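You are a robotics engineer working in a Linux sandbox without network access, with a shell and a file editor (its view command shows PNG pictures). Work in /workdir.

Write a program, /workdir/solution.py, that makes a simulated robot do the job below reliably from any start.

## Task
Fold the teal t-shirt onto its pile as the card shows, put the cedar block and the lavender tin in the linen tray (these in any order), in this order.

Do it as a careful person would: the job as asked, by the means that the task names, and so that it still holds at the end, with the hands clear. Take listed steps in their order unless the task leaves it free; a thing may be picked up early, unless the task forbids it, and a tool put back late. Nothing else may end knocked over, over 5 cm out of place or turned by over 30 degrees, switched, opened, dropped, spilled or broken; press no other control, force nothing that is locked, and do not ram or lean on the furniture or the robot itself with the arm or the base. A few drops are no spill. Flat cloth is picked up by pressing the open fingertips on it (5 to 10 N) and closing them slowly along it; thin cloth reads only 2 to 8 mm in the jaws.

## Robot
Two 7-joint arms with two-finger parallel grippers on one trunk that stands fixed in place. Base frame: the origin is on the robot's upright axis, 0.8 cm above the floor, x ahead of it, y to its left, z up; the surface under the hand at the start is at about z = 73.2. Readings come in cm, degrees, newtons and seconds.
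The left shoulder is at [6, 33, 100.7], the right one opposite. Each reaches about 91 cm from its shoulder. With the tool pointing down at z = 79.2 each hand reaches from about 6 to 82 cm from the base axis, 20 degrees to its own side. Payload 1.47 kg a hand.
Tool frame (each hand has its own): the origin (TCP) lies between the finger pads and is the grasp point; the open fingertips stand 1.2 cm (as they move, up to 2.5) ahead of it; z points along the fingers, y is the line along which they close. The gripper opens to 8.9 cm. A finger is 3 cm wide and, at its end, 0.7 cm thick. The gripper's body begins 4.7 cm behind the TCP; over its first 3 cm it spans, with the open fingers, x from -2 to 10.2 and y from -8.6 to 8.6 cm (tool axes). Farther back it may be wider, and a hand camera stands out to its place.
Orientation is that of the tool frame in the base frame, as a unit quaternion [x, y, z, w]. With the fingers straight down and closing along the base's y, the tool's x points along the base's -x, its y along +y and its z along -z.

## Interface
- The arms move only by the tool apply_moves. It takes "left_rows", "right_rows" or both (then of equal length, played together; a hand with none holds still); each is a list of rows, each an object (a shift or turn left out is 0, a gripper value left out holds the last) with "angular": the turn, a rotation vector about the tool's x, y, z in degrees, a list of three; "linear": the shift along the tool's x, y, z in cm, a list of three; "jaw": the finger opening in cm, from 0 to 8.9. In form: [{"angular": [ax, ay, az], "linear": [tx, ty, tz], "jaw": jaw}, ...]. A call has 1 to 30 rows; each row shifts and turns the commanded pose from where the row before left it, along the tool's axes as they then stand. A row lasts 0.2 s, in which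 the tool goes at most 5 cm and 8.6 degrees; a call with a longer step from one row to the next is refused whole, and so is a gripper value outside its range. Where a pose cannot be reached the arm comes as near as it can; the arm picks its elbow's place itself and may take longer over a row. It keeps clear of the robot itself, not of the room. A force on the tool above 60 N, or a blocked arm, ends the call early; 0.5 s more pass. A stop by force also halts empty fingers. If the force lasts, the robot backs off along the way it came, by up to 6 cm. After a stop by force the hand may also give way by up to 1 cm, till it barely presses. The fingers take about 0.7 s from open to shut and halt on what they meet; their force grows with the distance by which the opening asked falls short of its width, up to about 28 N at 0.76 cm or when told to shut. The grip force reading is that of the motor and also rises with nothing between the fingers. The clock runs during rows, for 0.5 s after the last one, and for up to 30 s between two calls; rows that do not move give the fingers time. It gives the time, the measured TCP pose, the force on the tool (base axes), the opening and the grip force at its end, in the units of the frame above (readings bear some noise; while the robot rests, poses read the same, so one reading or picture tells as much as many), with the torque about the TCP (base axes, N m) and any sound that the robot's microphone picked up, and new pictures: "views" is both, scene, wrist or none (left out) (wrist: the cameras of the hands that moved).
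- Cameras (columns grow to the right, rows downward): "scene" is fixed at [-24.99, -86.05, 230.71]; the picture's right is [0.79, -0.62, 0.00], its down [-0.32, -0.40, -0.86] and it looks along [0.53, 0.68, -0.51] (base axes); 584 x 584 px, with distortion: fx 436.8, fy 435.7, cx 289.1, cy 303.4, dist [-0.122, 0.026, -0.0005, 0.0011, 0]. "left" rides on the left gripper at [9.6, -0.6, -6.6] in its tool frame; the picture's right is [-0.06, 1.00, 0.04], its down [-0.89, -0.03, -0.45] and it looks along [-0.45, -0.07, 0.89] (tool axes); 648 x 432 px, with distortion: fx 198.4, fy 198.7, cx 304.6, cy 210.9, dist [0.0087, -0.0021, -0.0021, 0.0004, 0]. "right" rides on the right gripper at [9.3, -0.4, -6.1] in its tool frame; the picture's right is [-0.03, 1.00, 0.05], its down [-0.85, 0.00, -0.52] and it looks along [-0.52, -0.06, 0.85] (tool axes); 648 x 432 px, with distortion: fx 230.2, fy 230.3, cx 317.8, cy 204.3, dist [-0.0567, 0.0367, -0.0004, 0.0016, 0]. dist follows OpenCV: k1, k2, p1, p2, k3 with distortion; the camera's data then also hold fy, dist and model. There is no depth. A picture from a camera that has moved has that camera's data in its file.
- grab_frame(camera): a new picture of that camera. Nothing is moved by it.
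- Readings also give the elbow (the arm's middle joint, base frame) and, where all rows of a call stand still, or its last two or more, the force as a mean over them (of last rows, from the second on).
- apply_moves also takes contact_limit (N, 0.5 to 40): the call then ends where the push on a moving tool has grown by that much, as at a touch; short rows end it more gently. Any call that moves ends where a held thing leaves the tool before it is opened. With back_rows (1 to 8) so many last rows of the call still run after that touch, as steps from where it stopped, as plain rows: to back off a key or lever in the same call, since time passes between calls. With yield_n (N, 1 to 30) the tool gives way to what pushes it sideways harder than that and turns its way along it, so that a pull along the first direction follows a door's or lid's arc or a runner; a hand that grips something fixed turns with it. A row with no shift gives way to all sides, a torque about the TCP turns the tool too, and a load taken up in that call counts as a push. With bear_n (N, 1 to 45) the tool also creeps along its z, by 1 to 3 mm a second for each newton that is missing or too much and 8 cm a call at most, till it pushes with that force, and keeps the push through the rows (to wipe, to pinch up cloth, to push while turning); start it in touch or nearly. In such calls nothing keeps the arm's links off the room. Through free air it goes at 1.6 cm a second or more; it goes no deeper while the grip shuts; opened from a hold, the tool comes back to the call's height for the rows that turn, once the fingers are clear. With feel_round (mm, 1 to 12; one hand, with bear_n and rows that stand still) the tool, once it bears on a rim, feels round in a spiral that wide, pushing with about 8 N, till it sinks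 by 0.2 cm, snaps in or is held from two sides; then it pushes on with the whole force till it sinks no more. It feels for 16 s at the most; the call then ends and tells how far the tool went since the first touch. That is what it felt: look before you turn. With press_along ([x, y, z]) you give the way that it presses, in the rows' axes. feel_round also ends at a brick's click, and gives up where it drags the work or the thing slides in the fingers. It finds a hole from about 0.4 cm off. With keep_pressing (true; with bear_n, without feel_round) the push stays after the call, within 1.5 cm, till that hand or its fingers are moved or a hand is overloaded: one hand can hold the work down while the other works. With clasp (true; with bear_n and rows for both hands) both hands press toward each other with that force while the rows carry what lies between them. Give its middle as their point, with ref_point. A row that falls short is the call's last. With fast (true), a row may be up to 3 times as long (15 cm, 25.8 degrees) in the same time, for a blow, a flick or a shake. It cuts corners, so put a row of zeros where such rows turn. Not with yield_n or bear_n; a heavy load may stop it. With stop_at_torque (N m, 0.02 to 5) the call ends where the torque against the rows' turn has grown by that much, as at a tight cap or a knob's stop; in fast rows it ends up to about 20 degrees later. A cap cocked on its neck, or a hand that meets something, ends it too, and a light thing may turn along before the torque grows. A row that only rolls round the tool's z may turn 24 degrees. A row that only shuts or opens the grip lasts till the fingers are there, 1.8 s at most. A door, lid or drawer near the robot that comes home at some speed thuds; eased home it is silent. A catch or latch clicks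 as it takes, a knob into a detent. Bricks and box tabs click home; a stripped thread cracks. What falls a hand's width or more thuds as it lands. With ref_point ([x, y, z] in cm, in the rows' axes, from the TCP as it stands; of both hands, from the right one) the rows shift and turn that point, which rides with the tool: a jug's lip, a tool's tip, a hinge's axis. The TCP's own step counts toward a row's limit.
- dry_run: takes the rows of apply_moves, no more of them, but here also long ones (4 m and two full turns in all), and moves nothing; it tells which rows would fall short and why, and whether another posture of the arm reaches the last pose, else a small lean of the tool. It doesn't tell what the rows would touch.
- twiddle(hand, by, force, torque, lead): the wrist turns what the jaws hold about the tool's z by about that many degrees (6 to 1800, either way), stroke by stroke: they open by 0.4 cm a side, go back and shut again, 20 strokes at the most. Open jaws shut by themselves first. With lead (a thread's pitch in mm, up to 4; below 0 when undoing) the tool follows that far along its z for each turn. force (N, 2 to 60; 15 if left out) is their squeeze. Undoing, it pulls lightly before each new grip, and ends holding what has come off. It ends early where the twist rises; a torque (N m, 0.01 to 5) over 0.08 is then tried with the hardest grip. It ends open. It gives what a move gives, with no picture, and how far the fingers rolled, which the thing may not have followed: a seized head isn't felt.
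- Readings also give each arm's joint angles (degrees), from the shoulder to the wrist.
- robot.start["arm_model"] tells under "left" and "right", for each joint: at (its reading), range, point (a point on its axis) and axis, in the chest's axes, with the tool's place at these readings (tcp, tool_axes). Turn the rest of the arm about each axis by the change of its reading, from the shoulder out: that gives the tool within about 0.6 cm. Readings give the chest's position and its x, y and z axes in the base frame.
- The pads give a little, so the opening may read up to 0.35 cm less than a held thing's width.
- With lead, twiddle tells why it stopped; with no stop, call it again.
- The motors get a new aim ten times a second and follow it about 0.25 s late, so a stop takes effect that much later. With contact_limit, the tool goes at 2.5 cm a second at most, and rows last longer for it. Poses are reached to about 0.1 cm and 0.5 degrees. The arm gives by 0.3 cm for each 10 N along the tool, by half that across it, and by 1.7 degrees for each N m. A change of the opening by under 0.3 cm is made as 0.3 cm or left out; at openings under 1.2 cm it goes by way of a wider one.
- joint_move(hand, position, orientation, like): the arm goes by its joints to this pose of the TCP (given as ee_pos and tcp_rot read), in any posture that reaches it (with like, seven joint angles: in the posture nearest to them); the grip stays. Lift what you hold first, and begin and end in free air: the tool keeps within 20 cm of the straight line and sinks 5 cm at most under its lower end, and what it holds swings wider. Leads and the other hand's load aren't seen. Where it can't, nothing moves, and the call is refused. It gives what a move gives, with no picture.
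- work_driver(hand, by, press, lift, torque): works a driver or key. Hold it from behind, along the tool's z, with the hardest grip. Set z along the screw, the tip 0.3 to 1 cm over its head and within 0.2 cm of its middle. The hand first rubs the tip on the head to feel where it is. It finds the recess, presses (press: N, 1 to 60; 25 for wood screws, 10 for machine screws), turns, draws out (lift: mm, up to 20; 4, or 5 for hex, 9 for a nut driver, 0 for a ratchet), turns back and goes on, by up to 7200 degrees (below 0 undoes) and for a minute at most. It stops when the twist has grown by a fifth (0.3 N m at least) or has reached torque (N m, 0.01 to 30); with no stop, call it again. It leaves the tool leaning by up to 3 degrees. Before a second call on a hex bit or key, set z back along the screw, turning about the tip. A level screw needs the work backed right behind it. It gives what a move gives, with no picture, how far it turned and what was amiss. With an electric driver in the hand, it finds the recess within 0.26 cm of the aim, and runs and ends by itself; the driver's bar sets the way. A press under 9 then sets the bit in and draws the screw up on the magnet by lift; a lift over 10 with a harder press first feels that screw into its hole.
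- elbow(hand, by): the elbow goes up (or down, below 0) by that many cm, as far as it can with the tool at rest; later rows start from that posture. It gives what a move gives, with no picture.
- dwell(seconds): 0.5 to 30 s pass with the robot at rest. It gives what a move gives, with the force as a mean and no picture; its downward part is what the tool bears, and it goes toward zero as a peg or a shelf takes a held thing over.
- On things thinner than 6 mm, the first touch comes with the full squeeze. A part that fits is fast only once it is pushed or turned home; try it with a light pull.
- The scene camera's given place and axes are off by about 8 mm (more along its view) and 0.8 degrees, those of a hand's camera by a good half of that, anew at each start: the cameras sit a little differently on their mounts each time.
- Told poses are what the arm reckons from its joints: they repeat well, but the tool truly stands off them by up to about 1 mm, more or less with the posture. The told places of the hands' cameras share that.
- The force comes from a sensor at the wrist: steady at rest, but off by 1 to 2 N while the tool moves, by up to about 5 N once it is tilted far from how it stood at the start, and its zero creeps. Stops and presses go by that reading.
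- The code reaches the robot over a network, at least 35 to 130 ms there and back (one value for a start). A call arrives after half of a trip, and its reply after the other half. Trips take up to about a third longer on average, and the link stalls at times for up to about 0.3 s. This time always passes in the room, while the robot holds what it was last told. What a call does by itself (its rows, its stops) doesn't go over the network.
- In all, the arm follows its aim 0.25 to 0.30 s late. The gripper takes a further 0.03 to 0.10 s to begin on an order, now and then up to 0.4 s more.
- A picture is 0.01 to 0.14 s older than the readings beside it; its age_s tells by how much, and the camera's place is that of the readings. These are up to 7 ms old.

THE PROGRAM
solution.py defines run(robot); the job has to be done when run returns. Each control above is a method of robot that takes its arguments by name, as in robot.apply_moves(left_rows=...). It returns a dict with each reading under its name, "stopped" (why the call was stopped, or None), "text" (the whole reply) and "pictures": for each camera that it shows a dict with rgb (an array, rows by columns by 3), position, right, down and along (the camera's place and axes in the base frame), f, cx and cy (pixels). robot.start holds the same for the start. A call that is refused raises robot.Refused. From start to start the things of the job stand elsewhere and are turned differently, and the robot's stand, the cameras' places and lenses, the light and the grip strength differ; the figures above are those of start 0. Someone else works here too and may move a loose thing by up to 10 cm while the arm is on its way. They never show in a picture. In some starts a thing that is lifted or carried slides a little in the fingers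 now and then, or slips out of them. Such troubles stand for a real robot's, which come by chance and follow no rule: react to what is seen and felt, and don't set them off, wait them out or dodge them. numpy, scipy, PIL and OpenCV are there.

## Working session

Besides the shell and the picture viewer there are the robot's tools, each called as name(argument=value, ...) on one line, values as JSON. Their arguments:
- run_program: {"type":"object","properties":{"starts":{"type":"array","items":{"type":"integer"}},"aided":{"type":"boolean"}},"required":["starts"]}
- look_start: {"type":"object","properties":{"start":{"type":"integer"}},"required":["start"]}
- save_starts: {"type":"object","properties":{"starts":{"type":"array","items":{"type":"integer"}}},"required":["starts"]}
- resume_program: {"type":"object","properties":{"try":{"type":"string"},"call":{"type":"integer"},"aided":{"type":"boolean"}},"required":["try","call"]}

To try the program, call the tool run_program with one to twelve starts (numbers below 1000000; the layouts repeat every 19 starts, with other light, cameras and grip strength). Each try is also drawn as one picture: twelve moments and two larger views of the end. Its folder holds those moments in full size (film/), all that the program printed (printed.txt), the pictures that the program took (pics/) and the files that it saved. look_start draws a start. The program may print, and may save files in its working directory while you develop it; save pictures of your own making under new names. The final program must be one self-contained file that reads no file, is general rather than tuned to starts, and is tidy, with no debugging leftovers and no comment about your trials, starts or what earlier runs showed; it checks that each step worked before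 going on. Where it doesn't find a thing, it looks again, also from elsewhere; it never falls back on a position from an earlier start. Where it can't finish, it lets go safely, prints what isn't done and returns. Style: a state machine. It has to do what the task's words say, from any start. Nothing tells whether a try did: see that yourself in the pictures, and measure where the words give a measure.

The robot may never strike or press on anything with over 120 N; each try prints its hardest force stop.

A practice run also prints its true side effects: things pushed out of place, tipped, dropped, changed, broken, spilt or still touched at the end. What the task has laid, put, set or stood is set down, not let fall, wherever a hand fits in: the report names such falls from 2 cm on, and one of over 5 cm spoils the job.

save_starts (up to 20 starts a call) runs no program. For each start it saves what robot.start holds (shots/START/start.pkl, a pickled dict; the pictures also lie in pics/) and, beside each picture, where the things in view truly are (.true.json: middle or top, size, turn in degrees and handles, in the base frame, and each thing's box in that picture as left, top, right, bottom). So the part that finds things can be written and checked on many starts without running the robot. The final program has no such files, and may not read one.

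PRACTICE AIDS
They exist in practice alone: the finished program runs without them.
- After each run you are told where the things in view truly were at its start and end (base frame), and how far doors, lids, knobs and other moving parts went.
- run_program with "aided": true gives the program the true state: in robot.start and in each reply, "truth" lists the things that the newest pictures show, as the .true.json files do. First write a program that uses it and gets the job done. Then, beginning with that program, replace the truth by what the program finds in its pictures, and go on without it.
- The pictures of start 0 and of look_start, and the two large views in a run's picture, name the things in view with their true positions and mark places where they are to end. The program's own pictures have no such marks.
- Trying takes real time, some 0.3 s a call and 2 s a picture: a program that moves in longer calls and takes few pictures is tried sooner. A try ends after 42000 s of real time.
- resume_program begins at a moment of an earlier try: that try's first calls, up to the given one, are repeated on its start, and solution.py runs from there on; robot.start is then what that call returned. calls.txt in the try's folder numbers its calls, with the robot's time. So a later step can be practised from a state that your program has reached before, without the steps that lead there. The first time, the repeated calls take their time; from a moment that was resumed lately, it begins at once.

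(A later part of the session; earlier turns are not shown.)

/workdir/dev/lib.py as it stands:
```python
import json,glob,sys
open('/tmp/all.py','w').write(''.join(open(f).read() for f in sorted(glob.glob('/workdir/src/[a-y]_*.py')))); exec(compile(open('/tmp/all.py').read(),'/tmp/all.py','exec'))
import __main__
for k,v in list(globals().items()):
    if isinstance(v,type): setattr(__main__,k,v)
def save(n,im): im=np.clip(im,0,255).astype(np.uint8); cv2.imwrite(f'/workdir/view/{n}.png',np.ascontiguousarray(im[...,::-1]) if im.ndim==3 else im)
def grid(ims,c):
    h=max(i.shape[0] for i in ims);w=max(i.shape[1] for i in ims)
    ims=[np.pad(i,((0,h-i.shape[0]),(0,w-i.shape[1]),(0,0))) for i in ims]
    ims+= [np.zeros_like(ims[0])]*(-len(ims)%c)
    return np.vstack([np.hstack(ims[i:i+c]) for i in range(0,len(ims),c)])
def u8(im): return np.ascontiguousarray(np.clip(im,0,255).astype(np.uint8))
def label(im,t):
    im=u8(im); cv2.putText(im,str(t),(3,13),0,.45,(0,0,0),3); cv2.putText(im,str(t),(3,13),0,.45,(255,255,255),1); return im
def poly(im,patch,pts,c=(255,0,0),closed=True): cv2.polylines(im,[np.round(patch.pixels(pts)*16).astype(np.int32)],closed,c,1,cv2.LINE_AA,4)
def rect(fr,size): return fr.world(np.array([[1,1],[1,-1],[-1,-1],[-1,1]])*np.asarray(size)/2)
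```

```bash
cd /workdir; cat src/e_fold.py
```

```text
    # ------------------------------------------------------------ states: getting to know the table

    def survey(self):
        """Calibrates the hands' cameras and finds the table's near edge and its height."""
        for hand in HANDS:
            self.arms.swing(hand, camera_at([54, 25 * SIDE[hand], self.z + 42]))
        shots = []
        for x, y, height, yaw, tilt in (58, 25, 34, -65, 35), (62, 30, 34, 45, 5), (45, 22, 36, 0, 62), (54, 22, 48, 0, 34):
            goals = {hand: camera_at([x, y * SIDE[hand], self.z + height], yaw * SIDE[hand], tilt) for hand in HANDS}
            self.arms.move(Leg(goals), Leg({}, rows=2), views="wrist")
            shots += [(hand, self.arms.reply["pictures"][hand]) for hand in HANDS]
        self.errors = mount_errors(shots)
        self.casts = {hand: colour_cast(picture) for hand, picture in shots[-2:]}
        views = [View(picture, self.errors[hand], self.casts[hand]) for hand, picture in shots[-2:]]
        keep('survey', (shots, views, self.robot.start.get('truth', []) + self.arms.reply.get('truth', [])))  #D
        edge = find_table_edge(views, self.z)
        patch = Patch(edge, (0, 42), (-40, 50), 4)
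        bare = patch.depth(np.all([is_wood(view.top(patch, self.z)) for view in views], axis=0))
        room = np.minimum(bare, 6) - 0.05 * np.linalg.norm(edge.local(patch.places) - [12, 0], axis=-1)
        place = patch.places[np.unravel_index(np.argmax(room), patch.shape)]
        hand = "left" if place[1] > 0 else "right"
        self.arms.move(Leg({OTHER[hand]: self.parked(OTHER[hand])}))
        self.z = self.touch(hand, place, self.z)
        self.work = find_table_edge(views, self.z)
        self.table = Patch(self.work, (-5, 48), (-70, 70), 5)
        return self.find_room

    def find_room(self):
        """Finds the pile in its tray and the small things, and takes the room between them to work in."""
        self.pile = self.seek("pile", lambda view: find_pile(view, self.table, self.z + PILE_HEIGHT, self.work.yaw),
                              self.work.world([14, -36]), self.work.world([(14, -55), (14, -15)]))
        self.look_at_pile()
        for name in FINDERS:
            self.seek_thing(name)
        right = self.work.local(self.tray.frame.world([-15, self.tray.width / 2 + 1]))[1]
        left = min(self.work.local(thing.frame.origin)[1] for thing in self.things.values()) - 3
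        least = right + np.clip((left - right) / 2 + 1, 21, 24)
        middle = np.clip(self.work.local([55, 0])[1], least, np.clip(left - 21, least, right + 31))
        self.work = Frame(self.work.world([0, middle]), self.work.yaw)
        print('z', round(self.z, 2), 'work', self.work.origin, self.work.yaw, 'room', round(right - middle, 1), round(left - middle, 1), 'pile', self.pile.frame.origin, self.pile.frame.yaw, self.pile.size, *[t.frame.origin for t in self.things.values()])  #D
        return self.inspect

    # ------------------------------------------------------------ states: the shirt

    def inspect(self):
        """Sees how the shirt lies and whether the last step worked, and chooses the next one."""
        self.cloth = self.look_at_cloth()
        self.lie = self.face_down = None
        if self.folds:
            frame, (long, wide), filled = self.oblong = self.cloth.oblong(self.oblong.frame.yaw)
            askew = abs(wrap(frame.yaw - self.work.yaw))
            print('oblong', self.oblong.size, round(filled, 2), self.work.local(frame.origin), round(askew))  #D
            if self.folds == 3 and 16 < long < 21 and 13 < wide < 19 and filled > 0.8:
                return self.stack
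            if long > 32.5 and 13 < wide < 18 and filled > 0.82:
                self.folds = 2
                hem = self.work.local(frame.world([-long / 2, 0]))[0]
                return self.fold_hem if askew < 29 and 2 < hem < 7 else self.turn_strip
            self.folds = 0
        if self.cloth.area < 0.45 * SHIRT_AREA:
            return self.untangle
        lie, misfit = fit_lie(self.cloth, folded=False)
        if misfit > 0.9:
            lie, misfit = fit_lie(self.cloth, folded=True)
            if misfit > 0.7:
                print('misfit', round(misfit, 2))  #D
                return self.untangle
        self.lie = lie
        side = np.sign(lie.normal[1])
        crease = -lie.beyond(np.array([(0, 0), NECK]))
        across = abs(wrap(lie.frame.yaw - self.work.yaw - 90 * side)) < 15 and 3 < crease.min() and crease.max() < 12
        if across or lie.is_bare(NECK):
            self.face_down = shows_front(self.cloth, lie) == (lie.beyond(NECK) > 0)
        print('misfit', round(misfit, 2), 'yaw', round(wrap(lie.frame.yaw - self.work.yaw)), 'crease', crease, 'down', self.face_down)  #D
        if across and (self.face_down or FORCE) and misfit < 0.4 and np.abs(crease - HALF_WIDTH).max() < 1.8:  #D
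            return self.fold_far_side  #D
        if across and self.face_down and misfit < 0.4 and np.abs(crease - HALF_WIDTH).max() < 1.8:
            return self.fold_far_side
        return self.spread if self.side_holds() else self.untangle

    def is_barred(self, places):
        """Whether the tray, a small thing or the table's edge is too near these places to pinch there."""
        near = [np.linalg.norm(places - thing.frame.origin, axis=-1) < 5 for thing in self.things.values()]
        return self.in_tray(places, 4) | (self.work.local(places)[..., 0] < 1) | np.any(near, axis=0)

    def is_free(self, point):
        """Whether this point of the outline is on the cloth's rim, with no other layer on or under it."""
        bare = self.lie.is_bare(point) or abs(self.lie.beyond(point)) < 2.5
        return bare and abs(self.cloth.depth(self.lie.place(point))) < 2.5

    def untangle(self):
        """Hangs the shirt from its lowest tip by turns, till two far tips are in the hands, and lays it out."""
        cloth = self.cloth
        holder = "left" if self.work.local(cloth.middle)[1] > 0 else "right"
        rim = cloth.rim[::4]
        merit = cloth.pointedness(rim) - 0.03 * np.maximum(np.linalg.norm(rim - shoulder(holder)[:2], axis=1) - 70, 0)
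        for point in [mark[0] * [1, side] for mark in (CUFF, HEM_CORNER) for side in (1, -1)]:
            if self.lie and self.is_free(point):
                merit += np.linalg.norm(rim - self.lie.place(point), axis=1) < 3
        grip = self.tip_grip(holder, cloth, rim[np.argmax(merit - 5 * self.is_barred(rim))], least=20)
        self.arms.move(Leg({OTHER[holder]: self.parked(OTHER[holder]),
                            holder: Goal(at(grip.place, self.z + 14), grip.axes, 5.0)}))
        self.take({holder: grip}, 5.0)
        self.carry([holder], Leg({holder: self.carried(holder, self.arms.tip(holder) + 9 * UP)}),
                   Leg({holder: self.carried(holder, self.spot(20, self.work.local(grip.place)[1], 38))}))
        for round_ in range(4):
            free, side = OTHER[holder], SIDE[holder]
            self.carry([holder],
                       Leg({holder: self.carried(holder, self.spot(17, -13 * side, 46)), free: self.parked(free)}),
                       Leg({}, rows=2),
                       Leg({holder: self.carried(holder, self.spot(19, 18 * side, 16))}),
                       Leg({holder: self.carried(holder, self.spot(21, 30 * side, 14))}, step=3.5))
            self.unwind(free)
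            views = self.look({free: camera_at(self.spot(11, -6 * side, 34), 15 * side, 36)})
            keep('trail', (views, self.work, self.z, self.arms.reply.get('truth')))  #D
            cloth = Cloth(views, self.table, self.z + 0.5)
            rim = cloth.rim[side * self.work.local(cloth.rim)[:, 1] < 24][::2]
            tip = rim[np.argmax(np.linalg.norm(rim - self.spot(21, 45 * side, 0)[:2], axis=1) + 12 * cloth.pointedness(rim))]
            print('trail', self.work.local(tip), round(length(tip - self.arms.tip(holder)[:2]), 1))  #D
            if not self.pinch({free: self.tip_grip(free, cloth, tip)}):
                self.let_go({free: np.zeros(2)})
                continue
            self.carry(HANDS, Leg({free: Goal(self.arms.tip(free) + 4 * UP)}), Leg(self.both(14, 0, 32, 26)))
            if round_ > 0:
                self.carry(HANDS, Leg(self.both(14, 0, 32, 44)), contact_limit=3)
                span = length(self.arms.tip("left") - self.arms.tip("right"))
                print('span', round(span, 1))  #D
                if span > 36 or round_ == 3:
                    span -= 3
                    self.carry(HANDS, Leg(self.both(2, 1, 32, span)), Leg(self.both(2, 1, 25, span), rows=2),
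                               Leg(self.both(31, 1, 1.2, span), step=3.5))
                    self.let_go({hand: SIDE[hand] * self.work.left for hand in HANDS}, sweep=0)
                    return self.inspect
            self.arms.move(Leg({holder: Goal(self.arms.tip(holder) + 0.1 * UP, None, 5.0)}, rows=2))
            holder = free
        raise Hitch("no two far tips were found")

    def side_spots(self, side):
        """Where to pinch the cuff and the hem's corner on this side of the shirt, each with the way to the edge."""
        spots = []
        for (corner, normal), held in ((CUFF, CUFF_HOLD), (HEM_CORNER, HEM_HOLD)):
            rim, *near = self.lie.place(np.array([corner, corner + 0.1 * normal, corner + [0, 0.1],
                                                  corner + 0.1 * (held - corner)]) * [1, side])
            pointing, out, inward = (np.array(near) - rim) * 10
            spots.append((self.cloth.corner(rim, pointing) + inward, out))
        return spots

    def side_holds(self):
        """The ways to hold a free side of the shirt, best first: the hand on the cuff, the spots, and if it turns over."""
        holds = []
        for side in 1, -1:
            if all(self.is_free(mark[0] * [1, side]) for mark in (CUFF, HEM_CORNER)):
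                for cuff_hand in HANDS:
                    spots = dict(zip((cuff_hand, OTHER[cuff_hand]), self.side_spots(side)))
                    places = np.array([spots[hand][0] for hand in HANDS])
                    askew = abs(wrap(bearing(places[0] - places[1]) - 90 - self.work.yaw))
                    flips = side != SIDE[cuff_hand]
                    cost = askew + 100 * (self.face_down == flips) + 40 * (SIDE[cuff_hand] * self.work.origin[1] > 0)
                    cost -= 1000 * ((side, cuff_hand) == FORCE)  #D
                    if askew < 98 and not self.is_barred(places).any():
                        holds.append((cost, cuff_hand, spots, flips))
        return [hold[1:] for hold in sorted(holds, key=lambda hold: hold[0])]

    def pair_axes(self, spots, tilt, skew):
        """Grips for both hands at these spots; where they are one behind the other, the nearer hand tilts away."""
        grips = {}
        for hand, (place, out) in spots.items():
            behind = unit(spots[OTHER[hand]][0] - place)[0] > 0.7
            grips[hand] = Grip(place, grip_axes(hand, at(place, self.z), bearing(out), tilt * behind, skew), out)
        return grips

    def laying(self, grips, cuff_hand, flips):
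        """The legs that hang the shirt from one side and draw it flat toward the robot, and the grips at their end."""
        collar = SIDE[cuff_hand]
        across = grips["left"].place - grips["right"].place
        yaw = wrap(bearing(across) - 90 - self.work.yaw)
        shirt = Frame(self.work.world([NEAR_FOLD + HALF_WIDTH, -collar * 17.5]), self.work.yaw + 90 * collar)
        middle = self.work.local((grips["left"].place + grips["right"].place + self.cloth.middle) / 3)
        tracks, ends = {}, {}
        for hand, grip in grips.items():
            along, wide = CUFF_HOLD if hand == cuff_hand else HEM_HOLD
            wide -= flips * (CUFF_LOOP if hand == cuff_hand else HEM_LOOP)
            ahead, left = self.work.local(shirt.world([along, collar * wide]))
            start = wrap(bearing(grip.axes[:, 1]) + 90 - self.work.yaw)
            final = np.sign(start - yaw) * (90 - SKEW)
            drop, lift = wide + CUFF[0][1], 3.0 * (hand != cuff_hand)

            def goal(local, height, share=1.0):
                axes = aim(self.work.yaw + start + (final - start) * share, 20 * (final * SIDE[hand] < 0))
                return within_reach(hand, Goal(self.spot(*local, height), blend(grip.axes, axes, share), 0.0), EASY_STRETCH)

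            def turning(centre, height, share):
                return goal(centre + SIDE[hand] * 12 * heading(90 + yaw * (1 - share)), height, share)

            tracks[hand] = [Goal(at(grip.place, self.z + 4), None, 0.0), turning(middle, drop - 16, 0.2),
                            turning(np.array([22, -4 * collar]), drop + lift, 0.7),
                            goal((HANG_AHEAD, left), drop + lift + 3), goal((HANG_AHEAD, left), drop + lift + 2)]
            for touching, place, slope in ((6, HANG_AHEAD, 84), (16, HANG_AHEAD - 13, 68), (26, NEAR_FOLD + 6, 45)):
                run, rise = (drop - touching) * heading(slope)
                tracks[hand].append(goal((place - run, left), rise))
            tracks[hand].append(goal((ahead, left), 0.8))
            ends[hand] = Grip(self.work.world([ahead, left]), tracks[hand][-1].axes, -self.work.ahead)
        legs = [Leg(dict(zip(tracks, goals)), rows=2, step=4) for goals in zip(*tracks.values())]
        return legs, ends

    def spread(self):
        """Lifts the shirt by one side, spreads it across the table and folds that side in."""
        crease = self.work.world([(NEAR_FOLD - SLACK, 0), (NEAR_FOLD - SLACK, 1)])

        def choices():
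            for cuff_hand, spots, flips in self.side_holds():
                for tilt, skew in POSTURES:
                    grips = self.pair_axes(spots, tilt, skew)
                    legs, laid = self.laying(grips, cuff_hand, flips)
                    ends = {hand: Grip(mirrored(grip.place, crease), grip.axes, -grip.out) for hand, grip in laid.items()}
                    legs += [Leg({})] + self.arc(laid, ends, 1.0)
                    if self.arms.can_move(*self.approach(grips), *legs):
                        print('spread', cuff_hand, 'flips', flips, 'askew', round(wrap(bearing(grips['left'].place - grips['right'].place) - 90 - self.work.yaw)), tilt, skew)  #D
                        yield grips, legs

        grips, legs = next(choices(), (None, None))
        if not grips:
            return self.untangle
        self.take(grips, 3.5)
        self.carry(HANDS, *legs[:5])
        self.carry(HANDS, *legs[5:])
        self.let_go(dict.fromkeys(HANDS, self.work.ahead))
        return self.inspect

    def fold_far_side(self):
        """Folds the far side with its sleeve in, as far from the near crease as the pile is wide."""
        shirt = self.lie.frame
        side = int(np.sign(shirt.left @ self.work.ahead))
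        out = side * shirt.left
        near = np.array([self.cloth.edge(shirt.world([along, 0]), -out) for along in (4, 28)])
        places = dict(zip(HANDS[::-side], (place for place, _ in self.side_spots(side))))
        crease = near + (2 * HALF_WIDTH + SLACK) * out
        grips = self.pair_axes({hand: (place, out) for hand, place in places.items()}, 0, SKEW)
        ends = self.pair_axes({hand: (mirrored(place, crease), -out) for hand, place in places.items()}, 0, SKEW)
        self.take(grips, 3.5)
        self.folds, self.oblong = 2, Oblong(shirt, None, None)
        self.carry(HANDS, *self.arc(grips, ends, 1.5))
        self.let_go(dict.fromkeys(HANDS, -out))
        return self.inspect

    def turn_strip(self):
        """Presses one hand on the collar and one on the hem, and slides the shirt round till its hem is nearest."""
        frame, (long, _), _ = self.oblong
        collar = 1 if wrap(frame.yaw - self.work.yaw) > 0 else -1
        angle = wrap(self.work.yaw / 2 + LEFT_ASKEW * collar - frame.yaw)
        hem = frame.world([-long / 2, 0])
        shift = self.work.world([HEM_AHEAD, np.clip(self.work.local([50, -HEM_ASIDE * collar])[1], -9, 9)]) - hem
        roles = dict(zip(HANDS[::collar], zip((long - 2.8, 4.5), TURN_JAWS)))

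        def leg(share, height):
            strip = Frame(hem + share * shift, frame.yaw + share * angle)
            return Leg({hand: Goal(at(strip.world([along, 0]), self.z + height),
                                   aim(strip.yaw + 0.15 * angle * (1 - share) - TURN_SKEW * SIDE[hand], TURN_TILT), jaw)
                        for hand, (along, jaw) in roles.items()}, step=2.5 if height < 1 else 4.8)

        self.arms.move(leg(0, 7), leg(0, 0.7))
        self.oblong = Oblong(Frame(hem, frame.yaw + 0.8 * angle), None, None)
        self.arms.move(Leg({}, rows=3), *[leg(share, 0.7) for share in np.linspace(0, 1, 23)[1:]],
                       bear_n=3, press_along=(aim(0, TURN_TILT).T @ -UP).tolist())
        self.arms.move(leg(1, 6))
        return self.inspect

    def fold_hem(self):
        """Draws the shirt nearer by the corners of its hem and lays the hem on the collar."""
        cloth, (frame, (long, _), _) = self.cloth, self.oblong
        strip = Frame(frame.world([-long / 2, 0]), frame.yaw)
        grips, drawn, ends = {}, {}, {}
        sides = np.array([[strip.local(cloth.edge(strip.world([along, 0]), side * strip.left))[1] for side in (1, -1)]
                          for along in (3, long - 5)])
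        for (hand, side), edge in zip(SIDE.items(), sides[0]):
            wide = edge - HEM_INSET * side
            place = cloth.edge(strip.world([5, wide]), -strip.ahead) + HEM_BITE * strip.ahead
            axes = aim(0.6 * wrap(strip.yaw) + 85 * side, -HEM_TILT)
            along = 2 * (long - FOLDED_LENGTH) - 1.3 - strip.local(place)[0] - PULL
            grips[hand] = Grip(place, axes, -strip.ahead)
            drawn[hand] = Grip(place - PULL * strip.ahead, axes, -strip.ahead)
            ends[hand] = Grip(strip.world([along, wide + HEM_WIDEN * side + (sides[1] - sides[0]).mean()]),
                              leaning(axes, strip.yaw + 180, END_LEAN), strip.ahead)
        self.take(grips, HEM_BITE + 1.7)
        self.folds = 3
        self.carry(HANDS, Leg({hand: Goal(at(grip.place - strip.ahead, self.z + 1.2)) for hand, grip in grips.items()}),
                   Leg({hand: Goal(at(grip.place, self.z + 1.2)) for hand, grip in drawn.items()}, step=2.5), Leg({}),
                   *self.arc(drawn, ends, 2.0))
        self.let_go(dict.fromkeys(HANDS, strip.ahead))
        return self.inspect

    def stack(self):
        """Takes the folded shirt by an edge, turns it face up and lays it on the pile."""
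        self.look_at_pile()
        cloth, packet, pile, hand = self.cloth, self.oblong.frame, self.pile.frame, "right"
        edge = EDGE
        out = heading(packet.yaw + edge)
        held = cloth.edge(packet.origin, out)
        width = ((held - cloth.rim) @ out).max()
        lay = Frame(pile.origin, pile.yaw - edge)

        def choices():
            turned = lay.yaw + 180 - bearing(out)
            for roll in (LAY_ROLL, LAY_ROLL - 15, LAY_ROLL - 30):
                for yaw in sorted((wrap(lay.yaw + 90), wrap(lay.yaw - 90)), key=lambda yaw: abs(yaw) + abs(wrap(yaw - turned))):
                    def over(along, height, lean):
                        axes = leaning(aim(yaw, 0), lay.yaw + 180, lean)
                        return Leg({hand: Goal(at(lay.world([along, 0]), self.pile.top + height), axes)}, step=2.5)

                    upright = aim(yaw - turned, 0)
                    grip = Grip(held - EDGE_BITE * out, leaning(upright, bearing(-out), EDGE_LEAN), out)
                    hang = width - EDGE_BITE + 1
                    end = width / 2 - EDGE_BITE + 1
                    legs = [Leg({hand: Goal(at(grip.place - 1.0 * out, self.z + 6), upright, 0.0)}, step=2.5),
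                            Leg({hand: Goal(at(grip.place - 6.0 * out, self.z + hang + 2))}, step=2.5),
                            Leg({hand: Goal(at((2 * grip.place + pile.origin) / 3, self.pile.top + hang + 5),
                                            aim((yaw + wrap(yaw - turned)) / 2, 0))}),
                            over(-width / 2, hang + 5, 0), over(-width / 2, hang, 10), over(end - 5, hang - 4, 25),
                            over(end - 1, 4, roll), over(end, 1.8, roll)]
                    away = [over(end + 5.5, 2.8, roll), over(end + 5, 10, 15)]
                    if self.arms.can_move(*self.approach({hand: grip}), *legs, *away):
                        print('stack', roll, round(yaw))  #D
                        yield grip, legs, away

        self.arms.move(Leg({hand: Goal(at(held, self.z + 16), aim(0, 0))}))
        grip, legs, away = first(choices(), "the arm finds no way onto the pile")
        self.take({hand: grip}, (EDGE_BITE + 1.8) / np.cos(np.radians(EDGE_LEAN)))
        for n in 2, 2, 1, 1: self.arms.move(*legs[:n], views='wrist'); legs = legs[n:]  #D
        self.carry([hand], *legs,
                   views="wrist",  #D
                   )
        self.arms.move(Leg({hand: Goal(self.arms.tip(hand) + at(lay.ahead, 0.8), None, 3.5)}, rows=3, ramp=True), *away)
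        return self.check_stack

    def check_stack(self):
        """Sees whether the shirt lies square on the pile."""
        view = self.look_down(self.pile.frame.origin, 34)
        keep('final', ([view], self.work, self.pile.top + 1.2, None))  #D
        cloth = Cloth([view], Patch.around(self.pile.frame.origin, 25, 8), self.pile.top + 1.5)
        rim = self.pile.frame.local(cloth.rim)
        print('on pile', rim.min(axis=0), rim.max(axis=0), *cloth.oblong(self.pile.frame.yaw)[1:2]); self.truth()  #D
        self.look({"right": camera_at(at(self.pile.frame.world([-12, 0]), self.z + 24), self.pile.frame.yaw, 45), 'left': camera_at(self.spot(14, -4, 20), -80, 70)})  #D
        return self.take_stock
```

```bash
cd /workdir; cat src/f_things.py src/z_dev.py
```

```text
    # ------------------------------------------------------------ states: the block and the tin

    def take_stock(self):
        """Looks into the tray and chooses the nearest thing that is not in it yet."""
        def finder(view):
            tray = find_tray(view, self.z, self.pile)
            return tray and (view, tray)

        view, self.tray = self.seek("tray", finder, self.tray.frame.world([-15, 0]))
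        patch = Patch(self.tray.frame, (-14, 2), (-15, 15), 8)
        seen = {name: find(view, patch, self.z + TRAY_FLOOR, self.in_tray(patch.places)) for name, find in FINDERS.items()}
        self.stowed = {name: thing for name, thing in seen.items() if thing}
        print('stowed', {n: (self.tray.frame.local(t.frame.origin), t.size) for n, t in self.stowed.items()})  #D
        missing = [name for name in FINDERS if name not in self.stowed]
        if not missing:
            return None
        self.wanted = min(missing, key=lambda name: self.things[name].frame.origin[1])
        self.seek_thing(self.wanted)
        return self.pick

    def pick_axes(self, hand, thing):
        """Axes at which this hand closes on the thing's narrow way; the right hand tilts as it has to in the tray."""
        easy = outward(hand, thing.frame.origin)
        yaw = easy + wrap(thing.frame.yaw - easy, 180) * (thing.size[0] > thing.size[1])
        return aim(yaw, STOW_TILT) if hand == "right" else reaching(hand, at(thing.frame.origin, self.z), yaw)

    def pick(self):
        """Takes the wanted thing: with the right hand if that reaches it well, else with the left."""
        thing = self.things[self.wanted]
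        place, axes = at(thing.frame.origin, self.z), self.pick_axes("right", thing)
        handy = abs(wrap(bearing(axes[:, 2]) - outward("right", place))) < 45 and stretch("right", place, axes) < EASY_STRETCH
        hand = "right" if handy or place[1] < -15 else "left"
        self.lift_hands()
        self.arms.move(Leg({OTHER[hand]: self.parked(OTHER[hand])}))
        for _ in range(4):
            place, axes = thing.frame.origin, self.pick_axes(hand, thing)
            view, = self.look({hand: Goal(at(place - 14 * axes[:2, 2], self.z + 7), axes, WIDE)})
            keep('near', ([view], self.work, self.z, self.arms.reply.get('truth')))  #D
            thing = FINDERS[self.wanted](view, Patch.around(place, 15, 8), self.z, True)
            if not thing:
                raise Hitch(f"the {self.wanted} is no longer where it was")
            self.things[self.wanted] = thing
            print('near', hand, thing.frame.origin, round(thing.frame.yaw), thing.size, *[(t['centre'], t['yaw']) for t in self.robot.dry_run(left_rows=[{}]).get('truth', []) if t['name'] == self.wanted])  #D
            if length(thing.frame.origin - place) < 1.5 and abs(self.pick_axes(hand, thing)[:, 1] @ axes[:, 1]) > 0.97:
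                break
        axes = self.pick_axes(hand, thing)
        tip = at(thing.frame.origin - 2 * axes[:2, 2], self.z + 0.3)
        self.arms.move(Leg({hand: Goal(tip + 3.5 * UP, axes, min(thing.size[1] + 2.8, WIDE))}))
        if self.arms.move(Leg({hand: Goal(tip)}, step=0.5), contact_limit=4) and self.arms.tip(hand)[2] > self.z + 0.8:
            raise Hitch(f"the fingers came down on the {self.wanted}")
        self.arms.move(Leg({hand: Goal(tip + 0.05 * UP, None, 0.0)}, rows=6, ramp=True))
        self.carrier = hand
        self.bring(Leg({hand: Goal(at(tip, self.z + CARRY_HEIGHT))}, step=1.5))
        return self.stow if hand == "right" else self.pass_on

    def bring(self, *legs):
        self.arms.move(*legs)
        if self.arms.gap(self.carrier) < 1.4:
            raise Hitch(f"the {self.wanted} is not in the fingers")

    def set_down(self, floor):
        """Lowers what is carried till it stands, lets go of it and lifts the hand."""
        hand, tip = self.carrier, self.arms.tip(self.carrier)
        if not self.arms.move(Leg({hand: Goal(at(tip, floor + 1.2))}, step=0.5),
                              Leg({hand: Goal(at(tip, floor - 1))}, step=0.2), contact_limit=3):
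            raise Hitch(f"the {self.wanted} found no ground")
        tip = self.arms.tip(hand)
        print('set down at', round(tip[2] - floor, 2))  #D
        self.carrier = None
        self.arms.move(Leg({hand: Goal(tip + 0.05 * UP, None, min(self.arms.gap(hand) + 1.8, WIDE))}, rows=4, ramp=True),
                       Leg({}), Leg({hand: Goal(tip + 3 * UP)}, rows=2), Leg({hand: Goal(at(tip, self.z + 15))}))

    def pass_on(self):
        """Sets the thing down in the middle, turned so that the right hand can take it."""
        place = self.work.world([14, np.clip(self.work.local([60, 4])[1], -10, 14)])
        axes = self.arms.axes("left")
        swing = wrap(outward("right", place) - 20 - bearing(axes[:, 0]))
        self.bring(Leg({"left": Goal(at(place, self.z + CARRY_HEIGHT), turn("z", swing) @ axes)}, step=3))
        self.set_down(self.z)
        self.things[self.wanted] = self.things[self.wanted]._replace(frame=Frame(place, bearing(axes[:, 0]) + swing))
        return self.pick

    def stow(self):
        """Carries the thing over the tray's side wall into the free room behind the pile and sets it down."""
        tray, half = self.tray.frame, self.tray.width / 2
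        taken = [tray.local(thing.frame.origin)[1] for thing in self.stowed.values()]
        left = 4.6 if taken and taken[0] < 0 else -4.6
        ahead = -self.things[self.wanted].size[0] / 2 - 2.2
        axes = aim(tray.yaw, STOW_TILT)
        self.bring(*[Leg({"right": Goal(at(tray.world([ahead, side]), self.z + CARRY_HEIGHT), axes)}, step=3)
                     for side in (half + 9, left)])
        self.set_down(self.z + TRAY_FLOOR)
        return self.take_stock

    # ------------------------------------------------------------ after a hitch

    def recover(self):
        """Sets down what the hands hold, cloth in the middle of the free room, and lifts them."""
        if self.carrier and self.arms.gap(self.carrier) > 1.4:
            self.set_down(self.z)
        self.carrier = None
        holders = [hand for hand in HANDS if self.arms.jaw[hand] == 0 and self.holding([hand])
                   and self.arms.tip(hand)[2] > self.z + 5][:1]
        others = {hand: self.arms.tip(hand) for hand in HANDS if hand not in holders}
        self.arms.move(Leg({hand: Goal(tip + 0.4 * UP, None, max(self.arms.jaw[hand], 4.0))
                            for hand, tip in others.items()}, rows=3),
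                       Leg({hand: Goal(at(tip, max(tip[2], self.z + 15))) for hand, tip in others.items()}))
        for hand in holders:
            self.arms.swing(OTHER[hand], self.parked(OTHER[hand]))
            self.arms.swing(hand, self.carried(hand, self.spot(20, 0, 42)))
            self.arms.move(Leg({hand: self.carried(hand, self.spot(20, -14 * SIDE[hand], 40))}),
                           Leg({hand: self.carried(hand, self.spot(20, 15 * SIDE[hand], 1.5))}))
            self.let_go({hand: np.zeros(2)})


R_, L_ = (-1, 'right'), (1, 'left')
VAR = {11: dict(FORCE=R_), 30: dict(FORCE=R_, EDGE_BITE=5.0, EDGE_LEAN=20, TURN_JAWS=(2.0, 8.0)), 49: dict(FORCE=R_, EDGE=180, EDGE_BITE=5.5, EDGE_LEAN=15, ARC=.75),
       68: dict(FORCE=R_, EDGE=180, EDGE_BITE=3, HEM_BITE=1.4, PULL=15, END_LEAN=20), 87: dict(FORCE=L_, EDGE_BITE=2.3, HEM_INSET=3),
       106: dict(FORCE=L_, EDGE=180, EDGE_BITE=4.2, EDGE_LEAN=25, HEM_WIDEN=.6), 125: dict(FORCE=L_, EDGE_BITE=3.5, EDGE_LEAN=25, LAY_ROLL=55, PULL=15, END_LEAN=20),
       144: dict(FORCE=R_, EDGE=90, EDGE_BITE=3.5), 163: dict(EDGE_BITE=6), 182: dict(EDGE=180, EDGE_BITE=6.5)}.get(START, {})
LIMIT = 235
class Dev(Job):
    def truth(self):
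        for t in self.robot.dry_run(left_rows=[{}]).get('truth', []):
            if 'teal' in t['name']:
                print('  TRUE top', round(t['top_z'] - self.z, 1))
                if length(np.array(t['centre'][:2]) - self.pile.frame.origin) < 8: print('  TRUE corners', self.pile.frame.local(np.array(t['corners'])).round(1).tolist(), 'neck', self.pile.frame.local(t['neck']))
    def look_at_cloth(self):
        cloth = Job.look_at_cloth(self); self.truth()
        return cloth

def run(robot):
    import traceback
    globals().update(VAR)
    j = Dev(robot); state = anchor = j.survey; n = 0
    try:
        while state and n < 80 and j.arms.reply['time_s'] < LIMIT + 150 * (anchor == j.take_stock):
            print('STATE', state.__name__, 't', j.arms.reply['time_s']); n += 1
            if state in (j.find_room, j.inspect, j.take_stock): anchor = state
            if state != j.inspect and START >= 0 and j.tray: keep_ = KEPT[0]; KEPT[0] = 99 + n; keep('job', {k: v for k, v in vars(j).items() if k not in ('robot', 'arms', 'cloth', 'table')}); KEPT[0] = keep_
            try:
                state = state()
            except Hitch as e:
                print('HITCH', e); state = anchor
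                try: j.recover()
                except Hitch as e: print('HITCH2', e)
    except Exception as e:
        print('CRASH', traceback.format_exc(-3))
    print(' ' * 2500)
```

```bash
cd /workdir; cat dev/lg.sh; cat dev/kv.py; for s in 3 4 87 106; do echo == $s; grep -v '^  [a-z_]* n[0-9]' runs/017_start$s/printed.txt | grep -v "^ *$" | cut -c1-160 | grep -v "keep 1[0-9][0-9]"; done
```

```text
r=$(printf %03d $1); shift; for d in $(for s in "$@"; do ls -d /workdir/runs/${r}_start$s; done); do echo; echo "== ${d##*start}"; grep -v '^  [a-z_]* n\|^ *$\|^errors\|^z \|STATE inspect\|STATE survey\|keep [0-9]* \(survey\|pile\|job\|down\)\|STATE find_room\|trail' $d/printed.txt | sed 's/^STATE \([a-z_]*\).*/>\1/; s/^  keep \([0-9]*\).*/#\1/; s/out of reach, approached as far as the arm can//; s/  */ /g' | cut -c1-200 | tr '\n' ' '; done
"""kv.py cols scale run_start/idx[,idx]|slice|name ... : top views of kept looks"""
from lib import *
def kept(a):
    d,sel=a.split('/'); r,s=d.split('_'); fs=[]
    for d in sorted(glob.glob(f'/workdir/runs/{int(r):03d}_start{s}'),key=lambda d:(len(d),d)):
        f=sorted(glob.glob(d+'/k*.pkl'))
        if sel[0].isalpha():
            n,*sl=sel.split('@'); f=[x for x in f if any(k in os.path.basename(x) for k in n.split('+'))]
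            if sl: f=eval('f['+sl[0]+']')
        else: f=eval('f['+sel+']') if ':' in sel else [x for x in f if int(os.path.basename(x)[1:4]) in eval('['+sel+']')]
        fs+=f
    return [(x.split('start')[1].replace('/k0','/')[:-4],pickle.load(open(x,'rb'))) for x in fs]
def mosaic(views,pa,z):
    tops=np.array([v.top(pa,z) for v in views]); cost=np.array([np.linalg.norm(pa.places-v.position[:2],axis=-1)+100*~(is_teal(t)|is_wood(t))+300*(t.sum(2)==0) for v,t in zip(views,tops)])
    return u8(np.take_along_axis(tops,cost.argmin(0)[None,...,None],0)[0])
if __name__=='__main__':
    c=int(sys.argv[1]); sc=float(sys.argv[2]); ims=[]; R=float(os.environ.get('R',0))
    for a in sys.argv[3:]:
        for n,k in kept(a):
            if len(k)!=4: continue
            views,work,z,_=k; pa=Patch(work,(-4,47),(-32,32),sc)
            if R: pa=Patch.around(Cloth(views,Patch(work,(-5,48),(-55,60),3),z).middle,R,sc)
            ims.append(label(mosaic(views,pa,z+.3),n))
    save('a',grid(ims,c))
== 3
STATE survey t 0.0
  keep 1 survey
STATE find_room t 31.5
  keep 2 down
  keep 3 down
  keep 4 down
  keep 5 down
z 73.53 work [49.4 12.8] 3.0 room -24.0 23.1 pile [ 65.9 -23.9] -0.5 [17.1 15.9] [56.6 39.3] [56.1 49.5]
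STATE inspect t 44.7
  keep 6 cloth
  TRUE top 11.3
STATE untangle t 48.5
  keep 7 trail
trail [24.6 -2.2] 32.3
  keep 8 trail
trail [25.6  2.6] 32.9
span 40.3
STATE inspect t 105.4
  keep 9 cloth
  TRUE top 2.3
misfit 0.18 yaw 145 crease [-11.6  14.6] down False
STATE spread t 109.5
spread left flips False askew 67 35 20
STATE inspect t 129.3
  keep 10 cloth
  TRUE top 4.8
misfit 1.39
STATE untangle t 133.2
  keep 11 trail
trail [22.4 -0.8] 29.2
  keep 12 trail
trail [11.4 -2. ] 33.5
span 39.9
STATE inspect t 189.9
  keep 13 cloth
  TRUE top 3.1
misfit 0.25 yaw 134 crease [-8.5 14.3] down False
STATE spread t 202.2
  dry n left (row 1: the arm would meet the other arm; short by 3.6 cm and 4.0 degrees; another posture of the arm reaches the last pose) right (row 1: the arm 
  dry n left (row 1: the arm would meet the other arm; short by 2.4 cm and 3.0 degrees; another posture of the arm reaches the last pose) right (row 1: the arm 
spread left flips False askew 66 60 35
STATE inspect t 221.8
  keep 14 cloth
  TRUE top 2.9
misfit 0.44 yaw 84 crease [3.3 4.6] down False
STATE spread t 228.5
spread left flips True askew -29 35 20
== 4
STATE survey t 0.0
  keep 1 survey
STATE find_room t 30.2
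  keep 2 down
  keep 3 down
  keep 4 down
  keep 5 down
z 73.6 work [48.1  9. ] 5.5 room -23.5 21.5 pile [ 65.3 -26.9] 8.0 [17.3 15.9] [55.1 34.3] [54.  43.9]
STATE inspect t 43.5
  keep 6 cloth
  TRUE top 9.7
STATE untangle t 46.2
  keep 7 trail
trail [16.2 -2. ] 32.3
  keep 8 trail
trail [12.   1.4] 32.6
span 39.2
STATE inspect t 99.7
  keep 9 cloth
  TRUE top 2.9
misfit 0.29 yaw 139 crease [-9.7 14.8] down False
STATE untangle t 103.0
  keep 10 trail
trail [12.4  0.4] 30.7
  keep 11 trail
trail [18.2  4.6] 34.8
span 40.6
STATE inspect t 153.8
  keep 12 cloth
  TRUE top 2.7
misfit 0.32 yaw 2 crease [23.6 -7.3] down None
STATE spread t 157.1
spread right flips False askew 67 35 20
STATE inspect t 178.0
  keep 13 cloth
  TRUE top 4.1
misfit 1.17
STATE untangle t 181.9
  keep 14 trail
trail [26. 10.] 20.6
  keep 15 trail
trail [13.4  2.8] 33.6
span 39.5
== 87
STATE survey t 0.0
  keep 1 survey
STATE find_room t 31.8
  keep 2 down
  keep 3 down
  keep 4 down
  keep 5 down
z 74.29 work [49.1 -8.4] -3.5 room -31.0 21.1 pile [ 59.7 -53.6] -8.5 [17.  15.8] [59.9 15.1] [61.  29.1]
STATE inspect t 43.6
  keep 6 cloth
  TRUE top 0.8
misfit 0.08 yaw -3 crease [116.7  85.7] down False
STATE spread t 45.7
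spread left flips False askew -75 35 20
STATE inspect t 66.5
  keep 7 cloth
  TRUE top 2.2
misfit 0.08 yaw 88 crease [7.6 9.2] down False
STATE fold_far_side t 74.6
STATE inspect t 86.0
  keep 8 cloth
  TRUE top 3.1
oblong [35.5 15.7] 0.79 [ 7.8 -3. ] 95
STATE untangle t 90.2
  keep 9 trail
trail [29.4 -4.6] 26.7
  keep 10 trail
trail [25.6  0.2] 30.0
span 36.5
STATE inspect t 147.4
  keep 11 cloth
  TRUE top 3.3
misfit 0.37 yaw -126 crease [-11.    9.2] down None
STATE untangle t 150.5
  keep 12 trail
trail [24.2  2.2] 32.2
  keep 13 trail
trail [ 9.4 -1.6] 33.6
span 40.4
STATE inspect t 203.6
  keep 14 cloth
  TRUE top 3.0
misfit 0.28 yaw -137 crease [-10.   13.4] down False
STATE spread t 206.9
spread right flips False askew -67 35 20
STATE inspect t 227.5
  keep 15 cloth
  TRUE top 4.3
misfit 1.45
STATE untangle t 232.2
  keep 16 trail
trail [ 6.2 -3. ] 30.9
  keep 17 trail
trail [16.2 -1.8] 32.1
span 39.7
== 106
STATE survey t 0.0
  keep 1 survey
STATE find_room t 31.5
  keep 2 down
  keep 3 down
  keep 4 down
  keep 5 down
z 74.17 work [48.8 -8.1] -4.0 room -31.0 21.0 pile [ 59.5 -53.5] -8.5 [17.1 15.8] [59.9 15.2] [61.  29.3]
STATE inspect t 43.1
  keep 6 cloth
  TRUE top 0.9
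misfit 0.11 yaw -3 crease [116.7  85.7] down False
STATE spread t 45.2
spread left flips False askew -75 35 20
STATE inspect t 66.5
  keep 7 cloth
  TRUE top 2.3
misfit 0.09 yaw 88 crease [8.3 9.1] down False
STATE fold_far_side t 73.8
STATE inspect t 85.7
  keep 8 cloth
  TRUE top 3.4
oblong [34.9 15.8] 0.8 [ 7.6 -2.1] 92
STATE untangle t 89.8
  keep 9 trail
trail [18.4 -0.9] 29.1
  keep 10 trail
trail [23.   0.7] 29.4
span 39.2
STATE inspect t 148.4
  keep 11 cloth
  TRUE top 3.0
misfit 0.31 yaw -63 crease [11.3 -3.4] down None
STATE spread t 152.0
spread right flips False askew 6 35 20
STATE inspect t 171.4
  keep 12 cloth
  TRUE top 2.8
misfit 0.56 yaw -81 crease [2.1 6.8] down None
STATE untangle t 176.2
  keep 13 trail
trail [14.   0.3] 30.4
  keep 14 trail
trail [24.8  2.3] 32.5
span 41.0
```

```bash
cd /workdir/dev; python kv.py 4 6 17_3/9,10,13,14 17_4/9,12,13 17_87/11,14,15 17_106/11,12
```

```text
(no output)
```

View /workdir/view/a.png

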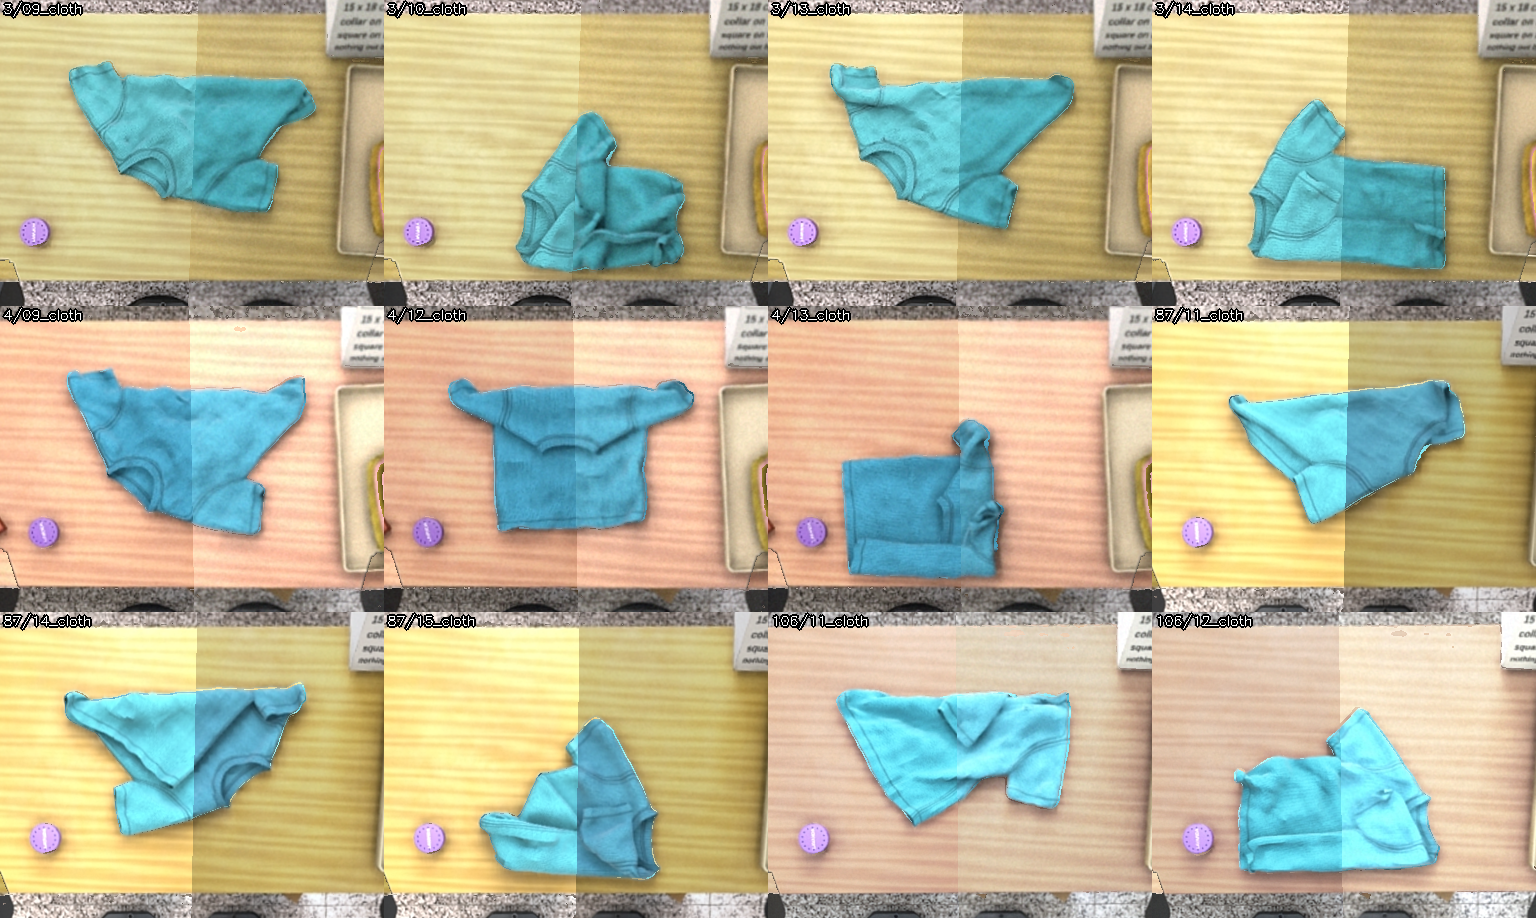

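```bash
cd /workdir; ls dev; ls runs | cut -c1-3 | uniq -c | tr '\n' ' '; grep -n -A1 "    def " dev/d_job12.py | grep '"""' | cut -c1-170; nproc; for r in 005 006 007 008 009 010 011 012; do echo $r $(cat runs/${r}_*/printed.txt | grep -o "^STATE [a-z_]*\|^hold [a-z]*\|^spread [a-z]*" | sort | uniq -c | tr -s ' \n' ' '); done
```

```text
base.py
build.sh
cam.py
d_job12.py
d_job15.py
d_job16.py
e1.py
e10.py
e11.py
e2.py
e3.py
e4.py
e5.py
e6.py
e7.py
e8.py
e9.py
fv.py
k2.py
k3.py
k4.py
kin.py
kv.py
lg.sh
lib.py
m.sh
mo.py
mock.py
mp.py
ms.py
off.py
s.sh
s1.py
s2.py
sheet.py
sim.py
sv.py
t1.py
t2.py
t3.py
z10.py
z12.py
z14.py
z15.py
z16.py
      1 002       1 003       1 005       4 006       5 007      12 008      13 009       8 010       3 011      12 012       7 013       8 014      12 015      12 016      12 017 45-        """A place over the free part of the table, measured from the middle of its near edge."""
64-        """The height of the surface at this place, which is at about z."""
77-        """The legs that bring the open fingers down on the cloth."""
84-        """Presses the open fingertips on the cloth and shuts them; tells whether each hand then holds cloth."""
100-        """The legs that open the fingers toward the cloth's edge, stroke the pinched bit out that way and lift."""
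117-        """Goals for the two hands that hold the cloth between them, across a heading."""
131-        """The legs that carry pinched cloth over to the end grips, at this height over the table."""
147-        """Calibrates the cameras and finds the table, the pile, the tray and the free room."""
187-        """Sees how the shirt lies and chooses what brings it nearer to lying spread, face down, hem near."""
217-        """Whether this point of the outline is on the cloth's rim, with no other layer on or under it."""
221-        """Hangs the shirt from its lowest tip by turns, till two far tips are in the hands, and lays it out."""
267-        """Lifts the shirt by its shoulders or hem and draws it flat.
327-        """Folds each side with its sleeve in over the back."""
363-        """Draws the shirt nearer by its hem and lays the hem on the collar."""
387-        """Takes the folded shirt by its fold, turns it face up and lays it on the pile."""
423-        """Lays down what the hands hold and lifts them."""
2
005
006
007
008
009
010
011
012 1 STATE fold_hem 2 STATE fold_sides 56 STATE inspect 43 STATE recover 17 STATE spread 1 STATE stack 12 STATE survey 25 STATE untangle 17 spread
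```

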